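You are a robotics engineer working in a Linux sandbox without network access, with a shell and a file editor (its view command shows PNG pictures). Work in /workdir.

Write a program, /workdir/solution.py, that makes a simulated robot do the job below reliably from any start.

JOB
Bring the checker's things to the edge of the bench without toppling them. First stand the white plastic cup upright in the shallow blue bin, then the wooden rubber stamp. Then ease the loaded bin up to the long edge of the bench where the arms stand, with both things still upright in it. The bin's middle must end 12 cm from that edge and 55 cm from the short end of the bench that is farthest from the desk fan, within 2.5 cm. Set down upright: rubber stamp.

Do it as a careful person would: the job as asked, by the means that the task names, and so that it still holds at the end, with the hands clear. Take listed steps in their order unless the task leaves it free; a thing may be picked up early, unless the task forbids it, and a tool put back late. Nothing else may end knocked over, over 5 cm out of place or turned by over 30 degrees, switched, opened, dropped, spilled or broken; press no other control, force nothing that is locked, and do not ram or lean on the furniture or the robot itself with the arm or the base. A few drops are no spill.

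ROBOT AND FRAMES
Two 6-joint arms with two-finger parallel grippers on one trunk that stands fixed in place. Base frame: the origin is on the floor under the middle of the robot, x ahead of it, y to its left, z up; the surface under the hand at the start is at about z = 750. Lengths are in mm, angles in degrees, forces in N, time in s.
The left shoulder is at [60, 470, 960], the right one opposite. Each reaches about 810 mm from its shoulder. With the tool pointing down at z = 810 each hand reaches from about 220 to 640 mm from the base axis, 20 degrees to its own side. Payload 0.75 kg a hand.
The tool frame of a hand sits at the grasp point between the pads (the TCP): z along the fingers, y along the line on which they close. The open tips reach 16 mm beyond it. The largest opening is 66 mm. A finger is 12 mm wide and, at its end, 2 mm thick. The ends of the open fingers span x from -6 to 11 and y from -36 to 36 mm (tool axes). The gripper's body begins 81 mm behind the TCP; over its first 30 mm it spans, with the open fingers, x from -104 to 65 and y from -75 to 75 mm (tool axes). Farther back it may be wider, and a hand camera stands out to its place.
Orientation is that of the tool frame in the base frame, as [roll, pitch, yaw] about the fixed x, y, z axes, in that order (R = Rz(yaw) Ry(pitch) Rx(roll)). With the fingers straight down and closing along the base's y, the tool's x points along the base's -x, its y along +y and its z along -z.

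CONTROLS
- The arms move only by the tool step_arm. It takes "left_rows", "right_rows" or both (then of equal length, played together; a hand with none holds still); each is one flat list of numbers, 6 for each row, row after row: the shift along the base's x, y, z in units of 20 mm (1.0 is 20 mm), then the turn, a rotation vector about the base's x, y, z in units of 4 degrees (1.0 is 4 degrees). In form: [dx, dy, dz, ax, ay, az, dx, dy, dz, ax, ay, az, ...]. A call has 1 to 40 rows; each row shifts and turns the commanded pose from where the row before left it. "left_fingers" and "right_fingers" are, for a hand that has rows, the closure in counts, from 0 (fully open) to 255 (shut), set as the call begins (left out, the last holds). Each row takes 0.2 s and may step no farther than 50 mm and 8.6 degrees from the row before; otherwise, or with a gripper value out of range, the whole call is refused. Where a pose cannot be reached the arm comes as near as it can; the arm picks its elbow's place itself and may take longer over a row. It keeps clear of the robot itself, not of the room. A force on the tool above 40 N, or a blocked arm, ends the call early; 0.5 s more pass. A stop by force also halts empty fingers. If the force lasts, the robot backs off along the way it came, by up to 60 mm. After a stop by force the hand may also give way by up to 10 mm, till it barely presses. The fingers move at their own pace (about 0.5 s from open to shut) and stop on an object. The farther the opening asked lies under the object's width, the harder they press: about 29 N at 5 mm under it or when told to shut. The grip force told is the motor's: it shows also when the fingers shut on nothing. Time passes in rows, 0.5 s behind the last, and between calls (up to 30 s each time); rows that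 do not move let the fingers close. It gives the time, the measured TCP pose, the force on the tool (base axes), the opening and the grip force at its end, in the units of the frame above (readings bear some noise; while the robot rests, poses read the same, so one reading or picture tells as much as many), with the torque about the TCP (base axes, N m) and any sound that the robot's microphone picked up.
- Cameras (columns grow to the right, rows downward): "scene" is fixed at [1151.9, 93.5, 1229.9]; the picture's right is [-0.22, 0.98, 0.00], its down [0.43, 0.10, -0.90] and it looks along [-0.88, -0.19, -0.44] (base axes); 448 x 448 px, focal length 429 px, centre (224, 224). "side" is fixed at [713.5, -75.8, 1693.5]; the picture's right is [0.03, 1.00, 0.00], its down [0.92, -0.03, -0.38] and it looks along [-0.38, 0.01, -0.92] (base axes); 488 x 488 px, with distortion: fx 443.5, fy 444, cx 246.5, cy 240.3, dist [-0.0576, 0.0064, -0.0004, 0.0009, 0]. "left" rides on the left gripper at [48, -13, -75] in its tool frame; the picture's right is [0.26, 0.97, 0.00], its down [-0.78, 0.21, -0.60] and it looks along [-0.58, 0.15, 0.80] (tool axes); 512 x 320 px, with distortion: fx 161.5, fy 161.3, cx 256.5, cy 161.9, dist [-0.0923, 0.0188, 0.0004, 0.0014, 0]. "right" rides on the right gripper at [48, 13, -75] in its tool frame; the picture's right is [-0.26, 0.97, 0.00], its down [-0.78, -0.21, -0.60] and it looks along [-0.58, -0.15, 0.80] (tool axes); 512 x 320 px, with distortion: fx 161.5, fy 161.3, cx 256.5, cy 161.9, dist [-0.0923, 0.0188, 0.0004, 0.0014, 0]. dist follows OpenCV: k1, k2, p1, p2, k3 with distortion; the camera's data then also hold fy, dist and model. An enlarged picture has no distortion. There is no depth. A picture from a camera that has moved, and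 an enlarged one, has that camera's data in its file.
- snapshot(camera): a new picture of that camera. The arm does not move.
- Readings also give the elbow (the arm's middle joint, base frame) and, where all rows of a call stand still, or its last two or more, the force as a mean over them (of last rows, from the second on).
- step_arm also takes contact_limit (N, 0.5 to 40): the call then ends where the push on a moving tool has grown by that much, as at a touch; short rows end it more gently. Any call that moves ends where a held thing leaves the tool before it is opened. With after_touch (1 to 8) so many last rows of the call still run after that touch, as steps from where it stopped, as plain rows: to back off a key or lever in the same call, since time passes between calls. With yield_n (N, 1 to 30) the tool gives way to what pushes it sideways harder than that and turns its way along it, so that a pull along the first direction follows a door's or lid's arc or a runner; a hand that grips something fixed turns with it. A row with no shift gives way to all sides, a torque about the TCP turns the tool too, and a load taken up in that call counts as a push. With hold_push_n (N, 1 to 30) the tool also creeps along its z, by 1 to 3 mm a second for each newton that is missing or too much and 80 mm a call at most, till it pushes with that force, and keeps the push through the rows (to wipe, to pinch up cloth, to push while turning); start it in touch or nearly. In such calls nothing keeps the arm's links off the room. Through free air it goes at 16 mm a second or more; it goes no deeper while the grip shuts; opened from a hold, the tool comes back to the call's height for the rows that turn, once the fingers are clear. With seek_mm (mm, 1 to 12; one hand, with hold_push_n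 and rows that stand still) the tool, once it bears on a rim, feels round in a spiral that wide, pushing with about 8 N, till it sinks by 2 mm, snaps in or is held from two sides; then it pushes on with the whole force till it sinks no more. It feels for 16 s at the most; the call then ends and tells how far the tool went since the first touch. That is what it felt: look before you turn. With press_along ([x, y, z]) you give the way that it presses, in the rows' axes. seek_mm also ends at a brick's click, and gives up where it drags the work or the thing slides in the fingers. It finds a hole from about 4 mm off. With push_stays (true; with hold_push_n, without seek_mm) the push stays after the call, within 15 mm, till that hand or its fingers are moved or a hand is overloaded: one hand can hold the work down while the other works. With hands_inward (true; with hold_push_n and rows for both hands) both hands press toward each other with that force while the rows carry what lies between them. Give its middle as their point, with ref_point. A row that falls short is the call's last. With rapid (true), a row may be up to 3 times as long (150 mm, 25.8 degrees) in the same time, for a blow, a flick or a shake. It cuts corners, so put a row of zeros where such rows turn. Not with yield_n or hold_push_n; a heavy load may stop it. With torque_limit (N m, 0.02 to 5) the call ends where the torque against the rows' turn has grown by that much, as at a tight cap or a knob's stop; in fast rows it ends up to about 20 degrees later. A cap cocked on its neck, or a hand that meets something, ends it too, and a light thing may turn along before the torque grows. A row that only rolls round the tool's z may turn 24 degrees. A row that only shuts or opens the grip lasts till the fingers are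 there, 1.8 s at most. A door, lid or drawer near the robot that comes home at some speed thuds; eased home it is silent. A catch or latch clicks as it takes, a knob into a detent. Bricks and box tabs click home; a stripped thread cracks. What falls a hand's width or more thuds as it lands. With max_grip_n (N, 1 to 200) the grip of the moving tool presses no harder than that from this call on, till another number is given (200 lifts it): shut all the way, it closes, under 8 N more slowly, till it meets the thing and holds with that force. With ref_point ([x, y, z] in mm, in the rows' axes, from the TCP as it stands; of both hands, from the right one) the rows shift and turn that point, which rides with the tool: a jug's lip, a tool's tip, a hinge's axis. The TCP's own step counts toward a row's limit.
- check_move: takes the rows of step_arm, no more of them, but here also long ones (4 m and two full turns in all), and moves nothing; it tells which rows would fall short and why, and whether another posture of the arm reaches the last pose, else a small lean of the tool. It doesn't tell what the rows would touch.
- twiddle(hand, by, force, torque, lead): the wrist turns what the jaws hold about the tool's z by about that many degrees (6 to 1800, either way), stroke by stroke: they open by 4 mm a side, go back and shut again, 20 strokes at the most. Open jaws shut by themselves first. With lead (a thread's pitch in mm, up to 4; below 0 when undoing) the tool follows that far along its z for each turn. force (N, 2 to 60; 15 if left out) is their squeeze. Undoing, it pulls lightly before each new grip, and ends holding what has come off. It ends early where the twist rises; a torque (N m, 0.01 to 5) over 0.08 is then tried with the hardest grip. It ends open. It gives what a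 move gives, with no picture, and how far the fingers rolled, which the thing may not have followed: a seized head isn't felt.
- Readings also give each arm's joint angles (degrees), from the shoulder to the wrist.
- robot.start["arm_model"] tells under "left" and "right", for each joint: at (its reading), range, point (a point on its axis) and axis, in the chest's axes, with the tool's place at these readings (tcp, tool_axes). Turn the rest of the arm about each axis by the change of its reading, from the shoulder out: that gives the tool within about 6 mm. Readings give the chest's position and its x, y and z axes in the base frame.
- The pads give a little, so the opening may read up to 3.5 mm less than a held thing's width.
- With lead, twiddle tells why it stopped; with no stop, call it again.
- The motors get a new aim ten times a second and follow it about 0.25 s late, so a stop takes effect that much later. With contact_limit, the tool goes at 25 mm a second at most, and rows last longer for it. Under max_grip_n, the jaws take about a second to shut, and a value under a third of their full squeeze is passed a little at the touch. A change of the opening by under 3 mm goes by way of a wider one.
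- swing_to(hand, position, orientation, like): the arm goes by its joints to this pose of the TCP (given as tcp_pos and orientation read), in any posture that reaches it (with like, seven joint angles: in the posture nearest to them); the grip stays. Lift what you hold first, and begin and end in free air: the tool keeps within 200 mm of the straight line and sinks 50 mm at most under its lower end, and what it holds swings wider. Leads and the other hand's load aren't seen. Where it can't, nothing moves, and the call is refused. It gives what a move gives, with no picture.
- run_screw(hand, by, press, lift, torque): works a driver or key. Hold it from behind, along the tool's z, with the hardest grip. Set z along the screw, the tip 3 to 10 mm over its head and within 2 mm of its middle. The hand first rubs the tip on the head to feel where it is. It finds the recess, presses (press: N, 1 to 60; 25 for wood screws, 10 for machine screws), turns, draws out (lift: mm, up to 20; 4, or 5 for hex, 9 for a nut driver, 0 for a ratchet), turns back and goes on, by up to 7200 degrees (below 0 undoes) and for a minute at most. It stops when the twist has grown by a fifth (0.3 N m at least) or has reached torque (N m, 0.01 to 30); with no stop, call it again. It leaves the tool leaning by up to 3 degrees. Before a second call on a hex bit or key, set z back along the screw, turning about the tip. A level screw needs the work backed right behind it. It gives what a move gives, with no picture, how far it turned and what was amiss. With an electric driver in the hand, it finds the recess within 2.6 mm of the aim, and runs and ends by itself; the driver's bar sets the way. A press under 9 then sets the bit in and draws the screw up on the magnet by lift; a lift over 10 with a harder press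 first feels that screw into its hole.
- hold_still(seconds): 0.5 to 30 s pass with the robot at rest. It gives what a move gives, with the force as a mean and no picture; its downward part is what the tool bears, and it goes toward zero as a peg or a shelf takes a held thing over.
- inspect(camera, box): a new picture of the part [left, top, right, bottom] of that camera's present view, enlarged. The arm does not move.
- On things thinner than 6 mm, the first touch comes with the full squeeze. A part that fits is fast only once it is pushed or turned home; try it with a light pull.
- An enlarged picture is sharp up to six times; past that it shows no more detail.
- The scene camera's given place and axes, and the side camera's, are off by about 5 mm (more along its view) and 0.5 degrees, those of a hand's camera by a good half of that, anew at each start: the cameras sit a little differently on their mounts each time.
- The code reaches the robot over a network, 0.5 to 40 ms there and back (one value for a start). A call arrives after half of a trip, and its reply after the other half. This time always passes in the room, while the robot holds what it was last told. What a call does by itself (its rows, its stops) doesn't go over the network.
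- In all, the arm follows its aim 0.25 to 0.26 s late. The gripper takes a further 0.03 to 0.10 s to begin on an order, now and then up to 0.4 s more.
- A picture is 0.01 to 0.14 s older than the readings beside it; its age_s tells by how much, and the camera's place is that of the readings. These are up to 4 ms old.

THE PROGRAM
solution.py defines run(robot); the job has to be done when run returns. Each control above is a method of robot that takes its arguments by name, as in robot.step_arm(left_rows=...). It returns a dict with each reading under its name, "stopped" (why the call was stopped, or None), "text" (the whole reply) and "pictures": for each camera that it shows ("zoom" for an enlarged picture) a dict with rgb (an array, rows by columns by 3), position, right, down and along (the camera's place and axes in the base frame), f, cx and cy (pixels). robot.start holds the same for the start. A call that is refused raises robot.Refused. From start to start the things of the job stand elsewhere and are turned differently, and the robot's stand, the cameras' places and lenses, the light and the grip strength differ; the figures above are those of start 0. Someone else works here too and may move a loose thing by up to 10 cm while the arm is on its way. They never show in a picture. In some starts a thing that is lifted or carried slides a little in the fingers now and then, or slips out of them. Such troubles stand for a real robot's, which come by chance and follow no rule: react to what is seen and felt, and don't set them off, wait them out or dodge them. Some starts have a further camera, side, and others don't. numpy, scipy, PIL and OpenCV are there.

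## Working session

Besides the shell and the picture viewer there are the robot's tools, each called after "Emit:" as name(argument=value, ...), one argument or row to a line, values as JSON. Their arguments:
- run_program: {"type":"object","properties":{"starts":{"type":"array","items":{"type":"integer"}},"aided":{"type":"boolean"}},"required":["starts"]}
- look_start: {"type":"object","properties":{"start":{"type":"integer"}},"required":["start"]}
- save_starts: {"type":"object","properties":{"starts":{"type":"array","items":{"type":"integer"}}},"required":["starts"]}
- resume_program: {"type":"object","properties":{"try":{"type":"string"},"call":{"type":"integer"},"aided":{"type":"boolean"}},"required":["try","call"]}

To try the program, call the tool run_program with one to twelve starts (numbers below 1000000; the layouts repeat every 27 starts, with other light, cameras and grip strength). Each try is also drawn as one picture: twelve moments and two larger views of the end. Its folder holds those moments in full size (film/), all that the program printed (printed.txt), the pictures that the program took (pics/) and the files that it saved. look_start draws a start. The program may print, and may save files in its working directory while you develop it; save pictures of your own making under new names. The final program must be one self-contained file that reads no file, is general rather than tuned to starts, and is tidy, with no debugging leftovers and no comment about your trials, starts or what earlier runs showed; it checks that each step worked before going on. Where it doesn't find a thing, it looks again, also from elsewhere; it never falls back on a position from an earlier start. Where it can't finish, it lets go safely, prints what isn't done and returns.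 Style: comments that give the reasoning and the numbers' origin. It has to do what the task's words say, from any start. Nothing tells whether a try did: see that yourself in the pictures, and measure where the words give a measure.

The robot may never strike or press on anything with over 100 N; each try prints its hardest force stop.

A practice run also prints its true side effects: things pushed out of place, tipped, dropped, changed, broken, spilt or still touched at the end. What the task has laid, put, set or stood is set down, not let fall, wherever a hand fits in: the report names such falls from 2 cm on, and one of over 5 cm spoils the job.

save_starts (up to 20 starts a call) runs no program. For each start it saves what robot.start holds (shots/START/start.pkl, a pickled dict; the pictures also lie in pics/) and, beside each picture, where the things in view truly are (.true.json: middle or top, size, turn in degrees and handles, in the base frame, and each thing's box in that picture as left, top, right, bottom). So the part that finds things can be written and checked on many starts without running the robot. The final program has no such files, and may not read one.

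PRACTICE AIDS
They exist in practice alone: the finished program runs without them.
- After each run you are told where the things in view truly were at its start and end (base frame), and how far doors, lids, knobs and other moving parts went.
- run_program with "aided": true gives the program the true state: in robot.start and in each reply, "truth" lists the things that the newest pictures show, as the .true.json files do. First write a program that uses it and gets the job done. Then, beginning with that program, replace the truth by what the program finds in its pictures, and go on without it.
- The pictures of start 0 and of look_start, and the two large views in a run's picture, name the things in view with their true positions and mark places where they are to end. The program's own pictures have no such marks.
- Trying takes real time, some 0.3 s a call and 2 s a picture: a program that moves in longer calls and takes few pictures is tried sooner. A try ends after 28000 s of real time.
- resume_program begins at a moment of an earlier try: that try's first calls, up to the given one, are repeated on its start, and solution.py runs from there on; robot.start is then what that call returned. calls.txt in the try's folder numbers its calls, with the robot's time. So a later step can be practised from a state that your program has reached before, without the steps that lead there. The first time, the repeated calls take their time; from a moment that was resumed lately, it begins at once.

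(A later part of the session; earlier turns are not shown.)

View /workdir/v/a.png

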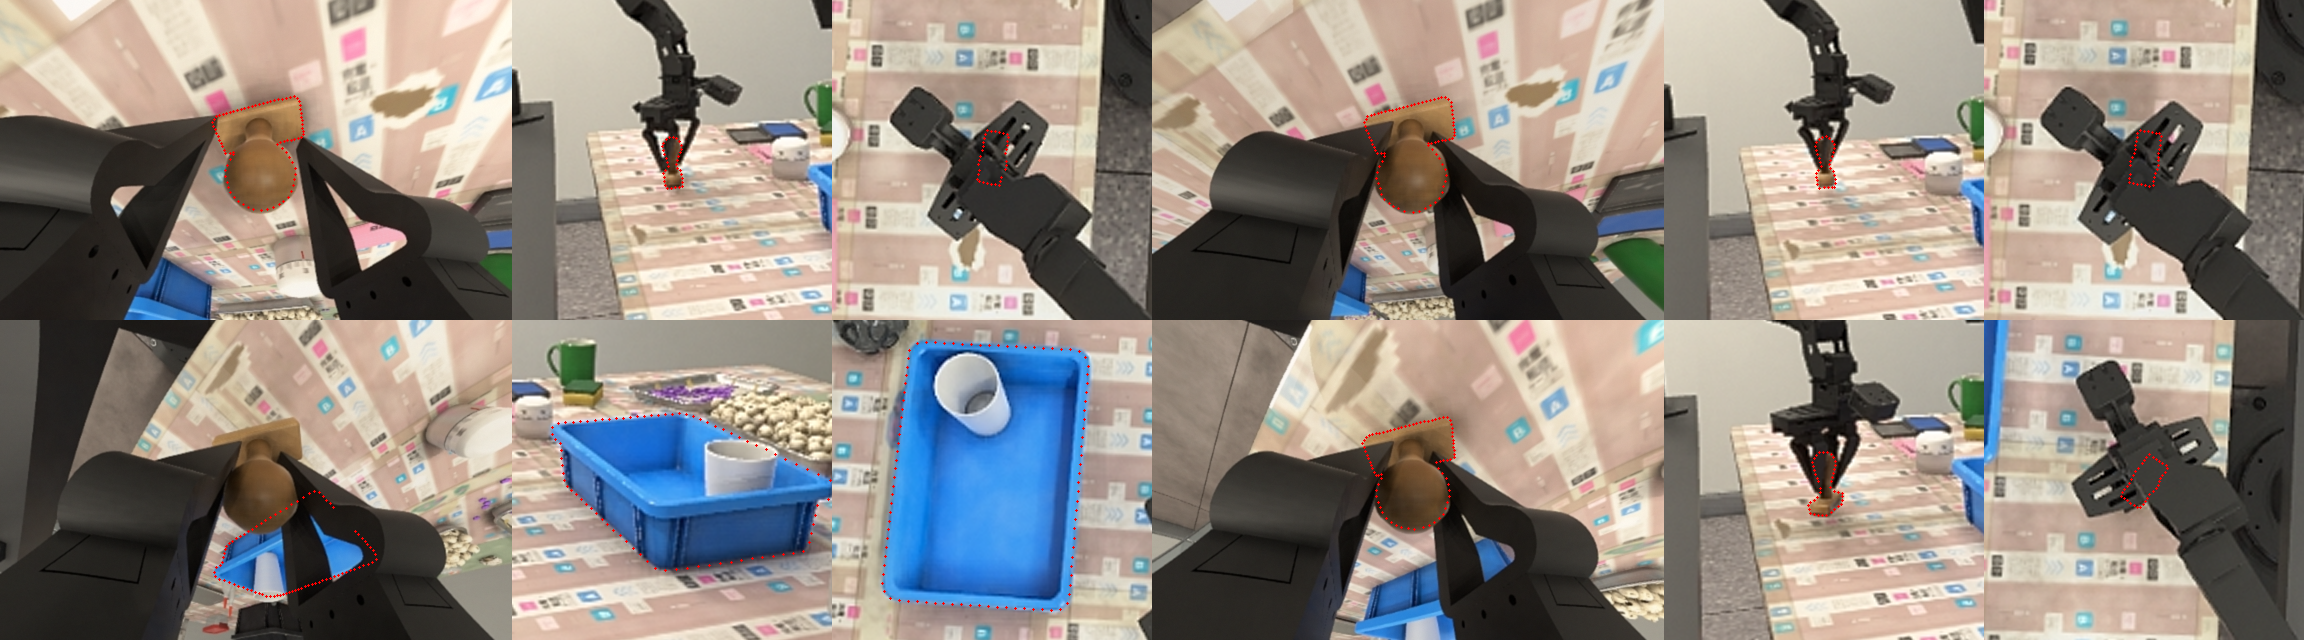

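```bash
cd /workdir && wc -l src/*.py && cat build.sh && cat src/p8_job.py
```

```text
  131 src/p1_views.py
  124 src/p2_map.py
  304 src/p3_things.py
  228 src/p4_arm.py
   93 src/p5_room.py
   83 src/p6_bench.py
  253 src/p7_plan.py
  378 src/p8_job.py
 1594 total
# sh build.sh [debug.py [more.py]] : without arguments the clean program
cat src/p*.py "$@" > solution.py


# ---------------------------------------------------------------------------------------------------------------------
# The job
# ---------------------------------------------------------------------------------------------------------------------

# The part of the bench in which the hands can work.
WORK_LOW, WORK_HIGH = np.array([190.0, -650.0]), np.array([700.0, 650.0])
# A thing that is really there matches over 0.6 of its outline, a chance likeness about 0.4.
SEEN = 0.5
# What the opening reads on the cup's wall, the stamp's knob and the bin's rim; shut on nothing it reads 0.
GRIPPED = {CUP: (1.0, 12.0), STAMP: (12.0, 34.0), BIN: (3.0, 22.0)}
# A thing that has slid this far in the fingers has used up half of its hold.
SLID = 11.0
# An idle hand waits here, beside the work and out of the cameras' way.
PARK = np.array([310.0, 560.0, 1060.0])
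# The job allows the bin 25 mm; most of that is kept for the error of the map.
GOAL_WITHIN, GOAL_ALLOWED = 7.0, 18.0

# A grip as it was made: the arm, the tool's pose, and the thing as it then stood.
Grip = collections.namedtuple("Grip", "arm R p found")


class Job:
    """Does, again and again, the first step that the pictures show as not yet done."""

    def __init__(self, robot):
        self.room = Room(robot)
        self.arms = list(self.room.arms.values())
        self.things = {}
        self.goal = None
        # Set by a trouble, till all things have been seen again.
        self.unsure = False
        # Grows whenever a grip turns out too tight, so that the next plan is another.
        self.slack = SLACK
        # While the fingers are on a thing: the grip, and the thing's pose in tool axes.
        self.grip = self.held = None

    # Seeing

    def others(self, shape):
        return [thing for other, thing in self.things.items() if other is not shape]

    def locate(self, shape, views, anywhere=False):
        """Finds the thing in the views, near where it was or anywhere. Gives whether it did."""
        views, last = among(self.others(shape), views), self.things.get(shape)
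        found = []
        if last:
            # Someone may move it by 100 mm, and it may fall over from there.
            found = [fit(last, views)] + search(shape, views, last.middle[:2] - 160, last.middle[:2] + 160)
        if anywhere:
            found += search(shape, views, WORK_LOW, WORK_HIGH)

        def doubt(thing):
            """Having tipped or gone far needs better evidence than having stayed."""
            tipped = thing.lying and not (last and last.lying)
            gone = np.linalg.norm(thing.middle - last.middle) if last else 0
            return 0.1 * tipped + np.interp(gone, (3, 10, 160, 400), (0, 0.04, 0.06, 0.12))

        best = max(found, key=lambda thing: thing.quality - doubt(thing), default=None)
        if best is None or best.quality < SEEN + min(doubt(best), 0.08):
            return False
        if shape is BIN and last:
            self.shift_bin(best.p - last.p)
        self.things[shape] = best
        return True

    def shift_bin(self, shift):
        """Notes that the bin has moved, with what stands in it."""
        bin_ = self.things[BIN]
        for shape, thing in self.things.items():
            if over_bin(bin_, thing.middle) and thing.lowest < BENCH_Z + 15:
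                self.things[shape] = thing.moved(np.eye(3), shift)

    def look_at(self, shape, arm):
        """Finds the thing anew. Gives how far it is from where it was last seen."""
        last = self.things[shape]
        # A thing that is just being moved shows at another place in each picture, so there are several tries.
        for _ in range(3):
            if self.locate(shape, self.room.pictures(arm)):
                return np.linalg.norm(self.things[shape].middle - last.middle)
        raise Trouble(f"the {shape.name} is not where it was")

    def look_over(self):
        """Finds all three things from above, from more and more viewpoints."""
        for arm in self.arms:
            self.rise(arm)
        views = []
        for k, pose in enumerate(((370, 170, 1060), (470, 190, 1060), (380, 400, 1060), (520, 330, 1040, 0, 15))):
            views += self.room.from_both_hands(*pose) + self.room.pictures()
            missing = [shape.name for shape in (BIN, CUP, STAMP) if not self.locate(shape, views, anywhere=k > 1)]
            if not missing:
                return
        raise Trouble("not to be seen: " + ", ".join(missing))

    def get_bearings(self, height):
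        """Maps the bench, and finds the things and the bin's goal on it."""
        views = self.room.survey(height)
        # Tilted back, the hand cameras see the bench's near edge.
        for y in (480, 150):
            views += self.room.from_both_hands(330, y, height - 20, 0, -20)
        self.things = {}
        self.locate(BIN, views, anywhere=True)
        if self.locate(CUP, views, anywhere=True):
            self.room.balance(views, lambda own: white_on(self.things[CUP], own))
        self.locate(STAMP, views, anywhere=True)
        self.goal = find_goal(views, side_without_fan(self.room))
        if len(self.things) < 3:
            self.look_over()

    def see_in_hand(self):
        """Checks that the thing is still in the hand and finds how it has slid. Gives the pictures."""
        shape, views = self.held.shape, self.room.pictures(self.grip.arm)
        R, p = self.grip.arm.pose
        thing = self.things[shape] = self.held.moved(R, p)
        self.check_grip()
        # Between flat pads it can slide along them and swing about the closing line, and hardly any other way.
        shifts = [np.r_[axis, 0, 0, 0] for axis in (R * [4, 1, 5]).T]
        twists = np.radians([R[:, 0], 6 * R[:, 1], 4 * thing.R[:, 2]])
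        give = np.r_[shifts, np.c_[np.cross(twists, thing.middle - p), twists]].T
        seen = among(self.others(shape), views)
        best = fit(thing, seen, (8, 5, 3, 3), give)
        # A longer slide is out of that fit's reach, so it is tried from lower and swung poses too.
        for drop, swing in itertools.product((0, 10, 20), np.radians((-12, 0, 12))):
            swung = turn(swing * R[:, 1])
            other = fit(thing.moved(swung, p - swung @ p - drop * UP), seen, (8, 5, 3, 3), give)
            if other.quality > best.quality + 0.05:
                best = other
        self.things[shape], self.held = best, best.moved(*inverse(R, p))
        return views

    # Handling

    def rise(self, arm):
        R, p = arm.pose
        if p[2] < TRAVEL_Z - 10:
            arm.move(R, hover_over(p, 0), speed=120, tries=2)

    def park(self, arm):
        self.rise(arm)
        place = PARK * [1, arm.side, 1]
        if arm.off(pointing(0), place) > 40:
            arm.move(pointing(0), place, speed=220, tries=1)

    def holds(self):
        low, high = GRIPPED[self.held.shape]
        return low < self.grip.arm.gap < high

    def check_grip(self):
        if not self.holds():
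            raise Trouble(f"the {self.held.shape.name} is not in the grip")

    def take(self, shape, way):
        """Grips the thing. Gives False, with nothing touched, if it was moved meanwhile."""
        _, arm, R, p = way
        for other in self.arms:
            if other is not arm:
                self.park(other)
        planned, back = self.things[shape], way_back(self.things[shape])
        arm.fingers(OPENING[shape])
        arm.move(R, hover_over(p, back=back), within=5)
        # It goes down only to a thing that two looks show at the same place.
        for _ in range(6):
            if self.look_at(shape, arm) < 2.5:
                break
        # Errors within the jaws' room are taken up on the way; after larger ones the grip is planned anew.
        for distance, speed, within in ((NEAR, 100, 3), (0, 60, 2)):
            error = self.things[shape].middle - planned.middle
            if np.linalg.norm(error) > 15:
                self.rise(arm)
                return False
            arm.move(R, p + error + distance * back, speed, within)
            if self.look_at(shape, arm) > 6:
                self.withdraw(arm, back)
                return False
        p = p + self.things[shape].middle - planned.middle
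        if arm.off(R, p) > 2.5:
            arm.move(R, p, speed=60, within=2)
        self.grip = Grip(arm, *arm.pose, self.things[shape])
        self.held = self.things[shape].moved(*inverse(*arm.pose))
        arm.fingers(0)
        self.check_grip()
        return True

    def withdraw(self, arm, back):
        R, p = arm.pose
        arm.move(R, p + NEAR * back, speed=60, tries=1)
        arm.move(R, hover_over(p, back=back), speed=120, tries=1)

    def release(self):
        shape, arm = self.held.shape, self.grip.arm
        self.grip = self.held = None
        arm.fingers(OPENING[shape])
        self.withdraw(arm, way_back(self.things[shape]))

    def tool_for(self, target):
        """The pose of the tool that brings the held thing to the target's pose."""
        R = target.R @ self.held.R.T
        return R, target.p - R @ self.held.p

    def lift(self, height):
        """Lifts the gripped thing. If it slides far in the fingers, it is put back for a new grip: gives False."""
        arm, R, p, found = self.grip
        # The first 25 mm try the grip while a fall would do no harm.
        for rise, speed in ((25, 60), (height, 120)):
            arm.move(R, p + rise * UP, speed)
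            self.see_in_hand()
            if np.linalg.norm(self.held.placed(found.local(p))) > SLID:
                self.put_back()
                return False
        return True

    def carry(self, spots, height):
        """Stands the lifted thing on the best of the spots."""
        shape, arm = self.held.shape, self.grip.arm
        # The spot is chosen anew as long as the bin turns out to have been moved.
        for _ in range(5):
            bin_, others = self.things[BIN], self.others(shape)
            ways = (plan_setting(arm, shape, *inverse(self.held.R, self.held.p), spots, others, slack)
                    for slack in (SLACK, 0, -SLACK))
            way = next(filter(None, ways), None)
            if way is None:
                self.slack += SLACK
                raise Trouble(f"there is no way to set the {shape.name} down")
            target = self.held.moved(way.R, way.p)
            arm.move(way.R, way.p + height * UP, speed=150, within=6)
            if not self.locate(BIN, self.see_in_hand()):
                self.look_at(BIN, arm)
            if np.linalg.norm(self.things[BIN].p - bin_.p) < 5:
                self.set_down(target)
                return
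            spots = spots_in_bin(self.arms, shape, self.things)
        raise Trouble("the bin does not come to rest")

    def set_down(self, target):
        """Lowers the held thing to the target's pose, and lets go only once it is seen to be down."""
        shape, arm = target.shape, self.grip.arm
        # It stops 20 mm above the floor for a look, then aims 1 mm under the floor.
        look = min(20, self.things[shape].lowest - target.lowest)
        for height, speed, within in ((look, 80, 3), (-1, 40, 2), (-1, 40, 2), (-1, 40, 2)):
            R, p = self.tool_for(target)
            arm.move(R, p + height * UP, speed, within, tries=3)
            self.see_in_hand()
            thing = self.things[shape]
            if thing.lowest < target.lowest + 3 and abs(thing.tilt - target.tilt) < 5:
                break
        if thing.lowest > target.lowest + 8:
            raise Trouble(f"the {shape.name} does not come down")
        self.things[shape] = target.moved(np.eye(3), (thing.middle - target.middle) * [1, 1, 0])
        self.release()
        self.look_at(shape, arm)

    def put_back(self):
        """Sets the held thing down as it was found; from afar it comes back at carrying height."""
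        arm, found = self.grip.arm, self.grip.found
        (R, p), (now_R, now_p) = self.tool_for(found), arm.pose
        if np.linalg.norm((now_p - p)[:2]) > 20:
            top = max(now_p[2], p[2] + CARRY)
            arm.move(now_R, np.r_[now_p[:2], top], speed=100)
            arm.move(R, np.r_[p[:2], top], speed=120, within=5)
        self.set_down(found)

    def let_go(self):
        """After a trouble: a thing that is still held is put back, and the hand opens and rises."""
        try:
            if self.grip and self.held.shape is not BIN:
                self.things[self.held.shape] = self.held.moved(*self.grip.arm.pose)
                # A stop also halts the fingers, so only shutting them again tells what they hold.
                self.grip.arm.fingers(0)
                if self.holds():
                    self.put_back()
        finally:
            if self.grip:
                self.release()

    # The steps

    def bring_to_bin(self, shape):
        """Takes the thing one stage further: up on its foot, to a relay spot or into the bin."""
        thing, others = self.things[shape], self.others(shape)
        way, spots = plan_righting(self.arms, thing, others) if thing.lying else (None, None)
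        height = RIGHTING_LIFT if way else CARRY
        if way is None:
            in_bin = spots_in_bin(self.arms, shape, self.things)
            onward = grips_toward(self.arms, shape, in_bin, others, self.slack)
            if not onward:
                self.draw_bin_nearer()
                return
            way, relay = plan_transfer(self.arms, thing, onward, others, self.goal[0])
            spots = relay or in_bin
        if self.take(shape, way) and self.lift(height):
            self.carry(spots, height)

    def draw_bin_nearer(self):
        """For a bin that has been pushed so far off that no hand can load it."""
        bin_ = self.things[BIN]
        nearer = bin_.moved(np.eye(3), np.array([-60.0, 0, 0]))
        # 70 mm is the cup's radius and room for a finger.
        if any(over_bin(nearer, each.middle, 70) and not over_bin(bin_, each.middle) for each in self.others(BIN)):
            raise Trouble("no hand reaches into the bin")
        self.slide_bin(nearer.p[:2])

    def slide_bin(self, goal):
        """Pinches the bin's rim and slides it over the cloth, slowly enough that nothing in it rocks."""
        way, shift = plan_slide(self.arms, self.things[BIN], goal, list(self.things.values()))
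        if not self.take(BIN, way):
            return
        arm, R, p, _ = self.grip
        # In legs of 45 mm the soft arm stays on the line; 1 mm of lift keeps it from leaning on the rim.
        legs = int(np.linalg.norm(shift) / 45) + 1
        for leg in range(1, legs + 1):
            before = arm.pose[1]
            arm.move(R, p + shift * leg / legs + UP, speed=50, within=4 if leg == legs else 15)
            self.shift_bin((arm.pose[1] - before) * [1, 1, 0])
            self.check_grip()
        self.release()
        self.look_over()

    def stands_in_bin(self, shape):
        if shape not in self.things or BIN not in self.things:
            return False
        thing = self.things[shape]
        return (thing.tilt < 10 and thing.lowest < BENCH_Z + 15
                and over_bin(self.things[BIN], thing.p, -BIN_LIP - 10))

    def bin_within(self, distance):
        if self.goal is None or BIN not in self.things:
            return False
        return np.linalg.norm(self.things[BIN].p[:2] - self.goal) < distance

    def work(self):
        """Five rounds would do; the rest are for relays, moved things and second tries."""
        troubles = 0
        for _ in range(30):
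            try:
                if self.goal is None:
                    # Each new survey is made from another height.
                    self.get_bearings(1080 + 30 * (troubles % 3))
                elif self.unsure:
                    self.let_go()
                    self.look_over()
                elif not self.stands_in_bin(CUP):
                    self.bring_to_bin(CUP)
                elif not self.stands_in_bin(STAMP):
                    self.bring_to_bin(STAMP)
                elif not self.bin_within(GOAL_WITHIN):
                    self.slide_bin(self.goal)
                else:
                    return
                self.unsure = False
            except Trouble as trouble:
                print("Looking again:", trouble)
                troubles, self.unsure = troubles + 1, True
                if troubles == 8:
                    return

    def finish(self):
        """Clears the hands and tells how the job stands."""
        try:
            self.let_go()
            for arm in self.arms:
                self.park(arm)
        except Trouble as trouble:
            print("The hands may not be clear:", trouble)
        undone = [f"the {each.name} does not stand in the bin" for each in (CUP, STAMP) if not self.stands_in_bin(each)]
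        if not self.bin_within(GOAL_ALLOWED):
            undone.append("the bin is not at its place")
        if self.unsure:
            undone.append("the end state could not be checked")
        print("Not done: " + "; ".join(undone) if undone else "Done: cup and stamp stand in the bin at its place.")


def run(robot):
    job = Job(robot)
    try:
        job.work()
    finally:
        job.finish()
```

```bash
cd /workdir && cat src/p7_plan.py && cat debug.py
```

```text
# ---------------------------------------------------------------------------------------------------------------------
# Planning: which hand, which grip, which spot
# ---------------------------------------------------------------------------------------------------------------------

# Upper arm and forearm add up to 606 mm; at 597 the elbow is still bent by 20 degrees.
STRETCH = 597.0
# With the TCP this high the fingertips pass over 30 mm above a standing cup.
TRAVEL_Z = 900.0
# The deepest grip puts the fingertips 50 mm past the top of a thing; this far back they are clear of it.
NEAR = 56.0
# The jaws' opening round a thing: 10 mm or more to either side of what they grip.
OPENING = {CUP: 36.0, STAMP: 52.0, BIN: 40.0}
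# Carried this high, a thing passes 20 mm over the cup, the tallest thing about the bin.
CARRY = CUP_TOP + 20
# A thing that is stood up where it lies dips by 20 mm as it turns; this lift keeps it off the bench.
RIGHTING_LIFT = 35.0
# A grip comes out up to 3 mm off its plan, and must still do then.
SLACK = 3.0
TURNS = turn(np.outer(np.radians(np.arange(0, 360, 15)), UP))

# A pose of the tool. Costs are squared shares of what is comfortable, so that they can be added up.
Way = collections.namedtuple("Way", "cost arm R p")


def box_points(*spans):
    """A grid of points, at most 13 mm apart, in the box with these spans in x, y and z."""
    return list(itertools.product(*(np.linspace(low, high, int((high - low) / 13) + 2) for low, high in spans)))


def gripper_points(arm, gap):
    """Points on the hand, in tool axes. The outer sizes are from the robot's data, the rest from pictures of it."""
    points = []
    for z in np.arange(16, -70, -8):
        # Over its first 56 mm a finger's face widens from 12 to 50 mm, and its narrow back rises from 3 to 24 mm.
        swell = min((16 - z) / 56, 1)
        for half_width, y in ((6 + 19 * swell, gap / 2), (6 + 4 * swell, gap / 2 + 3 + 21 * swell)):
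            points += itertools.product(np.linspace(-half_width, half_width, 5), (-y, y), [z])
    camera_y = arm.mount_p[1]
    rail = box_points((-25, 25), (-75, 75), (-82, -70))
    camera = box_points((45, 65), (camera_y - 10, camera_y + 10), (-85, -73))
    stalk = box_points((25, 45), (camera_y - 5, camera_y + 5), (-84, -78))
    bracket = box_points((-104, -50), (-25, 25), (-105, -81))
    motor = box_points((-30, 30), (-30, 30), (-140, -100))
    return np.array(points + rail + camera + stalk + bracket + motor)


def cup_radius(height):
    """The radius of the middle of the cup's wall, which is 1.6 mm thick."""
    return CUP_RADIUS - 0.8 - (CUP_TOP - height) * np.tan(CUP_TAPER)


def distance_to(thing, points):
    """Roughly how far each point is from the thing; the cup and the bin are hollow."""
    local = thing.local(points)
    if thing.shape is BIN:
        beyond = (np.abs(local[:, :2]) - BIN_SIZE / 2).max(1)
        walls = np.maximum(np.abs(beyond + BIN_LIP / 2) - BIN_LIP / 2, local[:, 2] - BIN_TOP)
        return np.minimum(walls, np.maximum(beyond, local[:, 2] - BIN_FLOOR))
    if thing.shape is CUP:
        beyond = np.hypot(local[:, 0], local[:, 1]) - cup_radius(local[:, 2])
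        return np.maximum(np.abs(beyond), np.abs(local[:, 2] - CUP_TOP / 2) - CUP_TOP / 2)
    return np.min([(local @ faces[:, :3].T + faces[:, 3]).max(1) for faces in thing.shape.faces], 0)


def clearance(points, things):
    """The least distance of the points from the bench, the robot's table and the things."""
    # Nothing reaches higher than the cup, so higher points need not be tried.
    points = points[points[:, 2] < BENCH_Z + CARRY]
    gaps = [points[:, 2] - BENCH_Z, np.maximum(points[:, 0] - TABLE_X, points[:, 2] - TABLE_Z)]
    return np.min(gaps + [distance_to(thing, points) for thing in things], initial=np.inf)


def way_back(thing):
    """The direction in which the fingers leave a thing: out of the cup's mouth, else upward."""
    return thing.R[:, 2] if thing.shape is CUP else UP


def hover_over(p, lift=NEAR + 20, back=UP):
    """The place at travelling height from which the hand comes down to a grip."""
    return np.r_[(p + NEAR * back)[:2], max(p[2] + lift, TRAVEL_Z)]


def choose(arm, options, gap, things, lift=NEAR + 20, back=UP, slack=0.0):
    """The cheapest option (cost, R, p) that the arm reaches, also from above, without touching the things.

    With slack, so many more mm of room and of reach must be left."""
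    if not options:
        return None
    cost, R, p = map(np.array, zip(*options))
    above = np.array([hover_over(each, lift, back) for each in p])
    stretch = np.maximum(arm.stretch(R, p), arm.stretch(R, above))
    roll = wrapped(yaw_of(R) - arm.bearing(p))
    # A stretched arm sags, and a wrist rolled by over 150 degrees is at its limit.
    cost = cost + 3 * ramp(stretch, 540, STRETCH) ** 2 + (roll / np.radians(90)) ** 2
    hand = gripper_points(arm, gap)
    path = np.r_[np.outer(np.linspace(0, NEAR, 5), back), [NEAR * back + 20 * UP]]
    for k in np.argsort(cost):
        # 5 mm is twice the error of the taught arm; 8 degrees leave each joint room for corrections.
        if (stretch[k] < STRETCH - slack and abs(roll[k]) < np.radians(150)
                and clearance((hand @ R[k].T + p[k] + path[:, None]).reshape(-1, 3), things) > 5 + slack
                and arm.solve([R[k], R[k]], [p[k], above[k]])[1].min() > 8):
            return Way(cost[k], arm, R[k], p[k])
    return None


def cheapest(ways):
    return min(filter(None, ways), key=lambda way: way.cost, default=None)


def grips_on(shape, lying):
    """Poses (cost, R, p) of the tool in the thing's frame. Tilting the tool lengthens its reach.

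    A lying thing is taken aslant, so that the hand is above the bench both before and after it is stood up."""
    for tilt in (-60, -50, -40, 40, 50, 60, 70) if lying else (0, 10, 20, 30, 40, 50):
        R, cost = pointing(0, tilt), (tilt / 20) ** 2
        if shape is CUP:
            # The cup is wider than the jaws open, so they pinch its wall, 33 mm deep, with either finger inside.
            height = CUP_TOP + 17 * R[2, 2]
            for side in (1, -1):
                yield cost, turn([-side * CUP_TAPER, 0, 0]) @ R, np.array([0, side * cup_radius(height), height])
        elif lying:
            # The knob's middle is 15 mm over the bench, so the fingertips get only 7 mm past it.
            yield cost, R, KNOB_HEIGHT * UP - 9 * R[:, 2]
        else:
            # Deep in the fingers and toward their upper edge, the knob can slide down by over 20 mm and stay held.
            yield cost, R, (KNOB_HEIGHT - 8) * UP + 13 * R[:, 2]
            # Shallower grips hold less surely, but reach farther and keep the hand higher over the bin's wall.
            yield cost + 3, R, (KNOB_HEIGHT - 8) * UP + 3 * R[:, 2]
            yield cost + 6, R, (KNOB_HEIGHT - 5) * UP - 2 * R[:, 2]


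def plan_setting(arm, shape, R, p, spots, others, slack):
    """The best way to stand a thing, held at (R, p) in its own frame, on one of the spots (cost, place)."""
    options = [(cost, about @ R, spot + about @ p) for cost, spot in spots for about in TURNS]
    return choose(arm, options, OPENING[shape], others, CARRY, slack=slack)


def grips_toward(arms, shape, spots, others, slack=SLACK, lying=False):
    """The grips (ways in the thing's frame) with which a hand can stand the thing on one of the spots."""
    grips = []
    for arm, (cost, R, p) in itertools.product(arms, grips_on(shape, lying)):
        setting = plan_setting(arm, shape, R, p, spots, others, slack)
        if setting:
            grips.append(Way(cost + setting.cost, arm, R, p))
    return grips


def plan_taking(thing, grips, others):
    """The best way to take the thing with one of the grips, turned about the thing's axis as suits the arm."""
    # The turns count from the way up, or the jaws might not close level on a lying thing.
    axes = thing.R @ turn(UP * np.arctan2(thing.R[2, 1], thing.R[2, 0]) * thing.lying) @ TURNS
    return cheapest(choose(arm, [(cost, about @ R, thing.p + about @ p) for about in axes],
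                           OPENING[thing.shape], others, back=way_back(thing)) for cost, arm, R, p in grips)


def room_round(spot, things):
    """The room between the things and a cup, the wider of the two, stood on the spot."""
    ring = spot + lathe([(34, 15), (34, 40)], 12)
    return min([distance_to(thing, ring).min() for thing in things], default=np.inf)


def free_in_bin(bin_, others, along=range(-88, 89, 22)):
    """Spots (cost, place) on the bin's floor, 15 mm or more from its walls, at these places along its length."""
    spots = []
    for offset in itertools.product(range(-40, 41, 20), along, [BIN_FLOOR]):
        spot = bin_.placed(offset)
        room = room_round(spot, [other for other in others if other is not bin_])
        if room > 20:
            spots.append((2 * ramp(room, 60, 20), spot))
    return spots


def spots_in_bin(arms, shape, things):
    """The stamp may stand on any free spot. The cup goes to the end away from the stamp, which need not then be
    carried over it, and each of its spots bears the cost of the stamp's way in."""
    bin_ = things[BIN]
    if shape is STAMP:
        return free_in_bin(bin_, [things[CUP]])
    end = np.copysign(88, (things[CUP].p - things[STAMP].p) @ bin_.R[:, 1])
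    spots = []
    for cost, spot in free_in_bin(bin_, [things[STAMP]], [end]):
        loaded = [bin_, Thing(CUP, np.eye(3), spot)]
        # Twice the slack, since the cup too will come out a little off; 20 is above the cost of any grip.
        grip = cheapest(grips_toward(arms, STAMP, free_in_bin(bin_, loaded), loaded, 2 * SLACK))
        spots.append((cost + (grip.cost if grip else 20), spot))
    return spots


def plan_righting(arms, thing, others):
    """How to take a lying thing so as to stand it up where it lies, and the spots for that."""
    places = [np.r_[thing.middle[:2] + offset, BENCH_Z] for offset in itertools.product((-30, 0, 30), repeat=2)]
    spots = [(np.sum((place - thing.middle)[:2] ** 2) / 50 ** 2, place)
             for place in places if room_round(place, others) > 30 and place[0] > TABLE_X + 100]
    return plan_taking(thing, grips_toward(arms, thing.shape, spots, others, lying=True), others), spots


def plan_transfer(arms, thing, onward, others, lane_x):
    """How to take the thing, and the spots on the bench to stand it on first, if no onward grip can take it.

    Such relay spots lie in the bare lane along the near edge that the bin is to slide through."""
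    direct = None if thing.lying else plan_taking(thing, onward, others)
    # Gripping twice is worth it only if it spares the arm both its full stretch (3) and a tilt of 40 degrees (4).
    detour = 7
    if direct and direct.cost < cheapest(onward).cost + detour:
        return direct, None
    spots = []
    for x, y in itertools.product((lane_x - 20, lane_x + 30), range(-200, 201, 50)):
        spot = np.array([x, y, BENCH_Z])
        if room_round(spot, others) > 40:
            again = plan_taking(Thing(thing.shape, np.eye(3), spot), onward, others)
            if again:
                spots.append((again.cost + detour, spot))
    relay = plan_taking(thing, grips_toward(arms, thing.shape, spots, others, lying=thing.lying), others)
    best = cheapest([direct, relay])
    if best is None:
        raise Trouble(f"no hand can bring the {thing.shape.name} to the bin")
    return best, None if best is direct else spots


def pinches_on(bin_, shift):
    """Poses (cost, R, p) that pinch the bin's rim. Best is to pull it by its leading wall, in line with its middle."""
    for k, sign in itertools.product((0, 1), (1, -1)):
        normal, along = sign * bin_.R[:, k], bin_.R[:, 1 - k]
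        # 75 mm along a wall the fingers are still clear of the rounded corner.
        for offset, flip, tilt in itertools.product(range(-75, 76, 15), (1, -1), range(-20, 31, 10)):
            place = normal * (BIN_SIZE[k] - BIN_LIP) / 2 + along * offset
            lever = np.cross(place, unit(shift))[2]
            cost = (lever / 25) ** 2 + 6 * (place @ shift < 0) + (tilt / 20) ** 2
            if cost < 12:
                yaw = np.degrees(np.arctan2(*(flip * normal)[1::-1])) - 90
                # The rim is a band 15 mm high, and the pads cover all of it.
                yield cost, pointing(yaw, tilt), bin_.p + place + (BIN_TOP - 12) * UP


def plan_slide(arms, bin_, goal, things):
    """How to pinch the bin, and how far to slide it: first out from among the things behind, then along the edge."""
    shift = np.r_[goal - bin_.p[:2], 0]
    toward_robot = min((sign * bin_.R[:, k] for k in (0, 1) for sign in (1, -1)), key=lambda axis: axis[0])
    if shift @ toward_robot > 40:
        shift = toward_robot * (shift @ toward_robot)
    # If no hand reaches all the way with ease, one goes part of it.
    plans = []
    for arm, share in itertools.product(arms, (1, 0.75, 0.5, 0.3)):
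        options = [(cost + 12 * (1 - share), R, p) for cost, R, p in pinches_on(bin_, shift)
                   if arm.stretch(R, p + share * shift) < STRETCH]
        way = choose(arm, options, OPENING[BIN], things)
        if way:
            plans.append((way, share * shift))
    if not plans:
        raise Trouble("no hand can slide the bin")
    return min(plans, key=lambda plan: plan[0].cost)


# ---- debug appendix ----
import time as _time, pickle as _pickle, resource as _res
np.set_printoptions(precision=1,suppress=True,linewidth=200)
_T0=_time.time(); _N=[0]
def LOG(*a):
    with open('log.txt','a') as f: print('%4.0f'%(_time.time()-_T0),*[round(float(x),2) if isinstance(x,(float,np.floating)) else x for x in a],file=f)
def _t(t): return '%s %s tilt %.1f yaw %.1f q %.2f;'%(t.shape.name,t.p,t.tilt,np.degrees(np.arctan2(t.R[1,0],t.R[0,0])),t.quality)
_last=[None]
def KEEP(views,things,tag):
    _N[0]+=1
    same=_last[0] is not None and _last[0][0]==[id(v) for v in views] and _last[0][2] is views[0]
    D=_last[0][1] if same else [{k:(cv2.imencode('.png',x)[1] if k=='rgb' else np.packbits(x) if k=='clear' else x) for k,x in v.__dict__.items() if k not in('likeness','tints','cloth','by_bin','bin')} for v in views]
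    if not same: _last[0]=([id(v) for v in views],_N[0],views[0])
    _pickle.dump((tag,D,[(t.shape.name,t.R,t.p,t.quality) for t in things]),open('look%02d.pkl'%_N[0],'wb'))
    LOG('look',_N[0],tag,_t(things[0]) if things else '')
def _wrap(owner,name,after):
    f=getattr(owner,name) if owner else globals()[name]
    def g(*a,**k):
        r=f(*a,**k); after(r,*a,**k); return r
    setattr(owner,name,g) if owner else globals().__setitem__(name,g)
_wrap(Job,'locate',lambda r,j,s,v,anywhere=False:KEEP(v,([j.things[s]] if s in j.things else [])+j.others(s),'ok' if r else 'MISS '+s.name))
_wrap(Job,'see_in_hand',lambda r,j:(KEEP(r,[j.things[j.held.shape]]+j.others(j.held.shape),'hand'),LOG('  held',j.held.p,j.held.R[:,2]*57.3,'gap',j.grip.arm.gap,'slid',np.linalg.norm(j.held.placed(j.grip.found.local(j.grip.p))),'low',j.things[j.held.shape].lowest)))
_wrap(Job,'take',lambda r,j,s,w:LOG('take',r,w.arm.gap,w.arm.readings[w.arm.name+'_finger_force']))
_wrap(Job,'finish',lambda r,j:(LOG('END',*map(_t,j.things.values()),'goal',j.goal,'MB',_res.getrusage(0).ru_maxrss//1024),print('goal',j.goal,'bin',j.things[BIN].p[:2])))
_wrap(Arm,'move',lambda r,a,R,p,*x,**k:LOG(' move',a.name,p,a.pose[1]-p,np.degrees(rotvec_of(a.pose[0]@R.T))))
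_wrap(Arm,'step',lambda r,a,**k:r and LOG('STOPPED',r,a.gap))
_wrap(Room,'picture',lambda v,r,c:c in r.arms and LOG(' reg',c,v.C-v.C0,np.degrees(rotvec_of(v.R@v.R0.T))))
_w=lambda w:'cost %.1f %s %s yaw %.0f tilt %.0f'%(w.cost,w.arm.name,w.p,np.degrees(yaw_of(w.R)),np.degrees(np.arccos(min(1,-w.R[2,2]))))
_wrap(None,'plan_transfer',lambda r,*a:LOG('way',_w(r[0]),'RELAY' if r[1] else ''))
_wrap(None,'plan_righting',lambda r,*a:LOG('righting way',r[0] and _w(r[0])))
_wrap(Job,'lift',lambda r,*a:LOG('lift',r))
_wrap(None,'plan_slide',lambda r,*a:LOG('slide',_w(r[0]),r[1]))
_wrap(None,'line_through',lambda r,p,n:LOG('edge',r[0]*57.3,r[1],np.rint(p@r[0]-r[1]).astype(int)))
_wrap(None,'fan_evidence',lambda r,v:LOG('fan',v.camera,r.max()))
_init=Trouble.__init__
def _ti(self,*a): _init(self,*a); LOG('TROUBLE',*a)
Trouble.__init__=_ti
```

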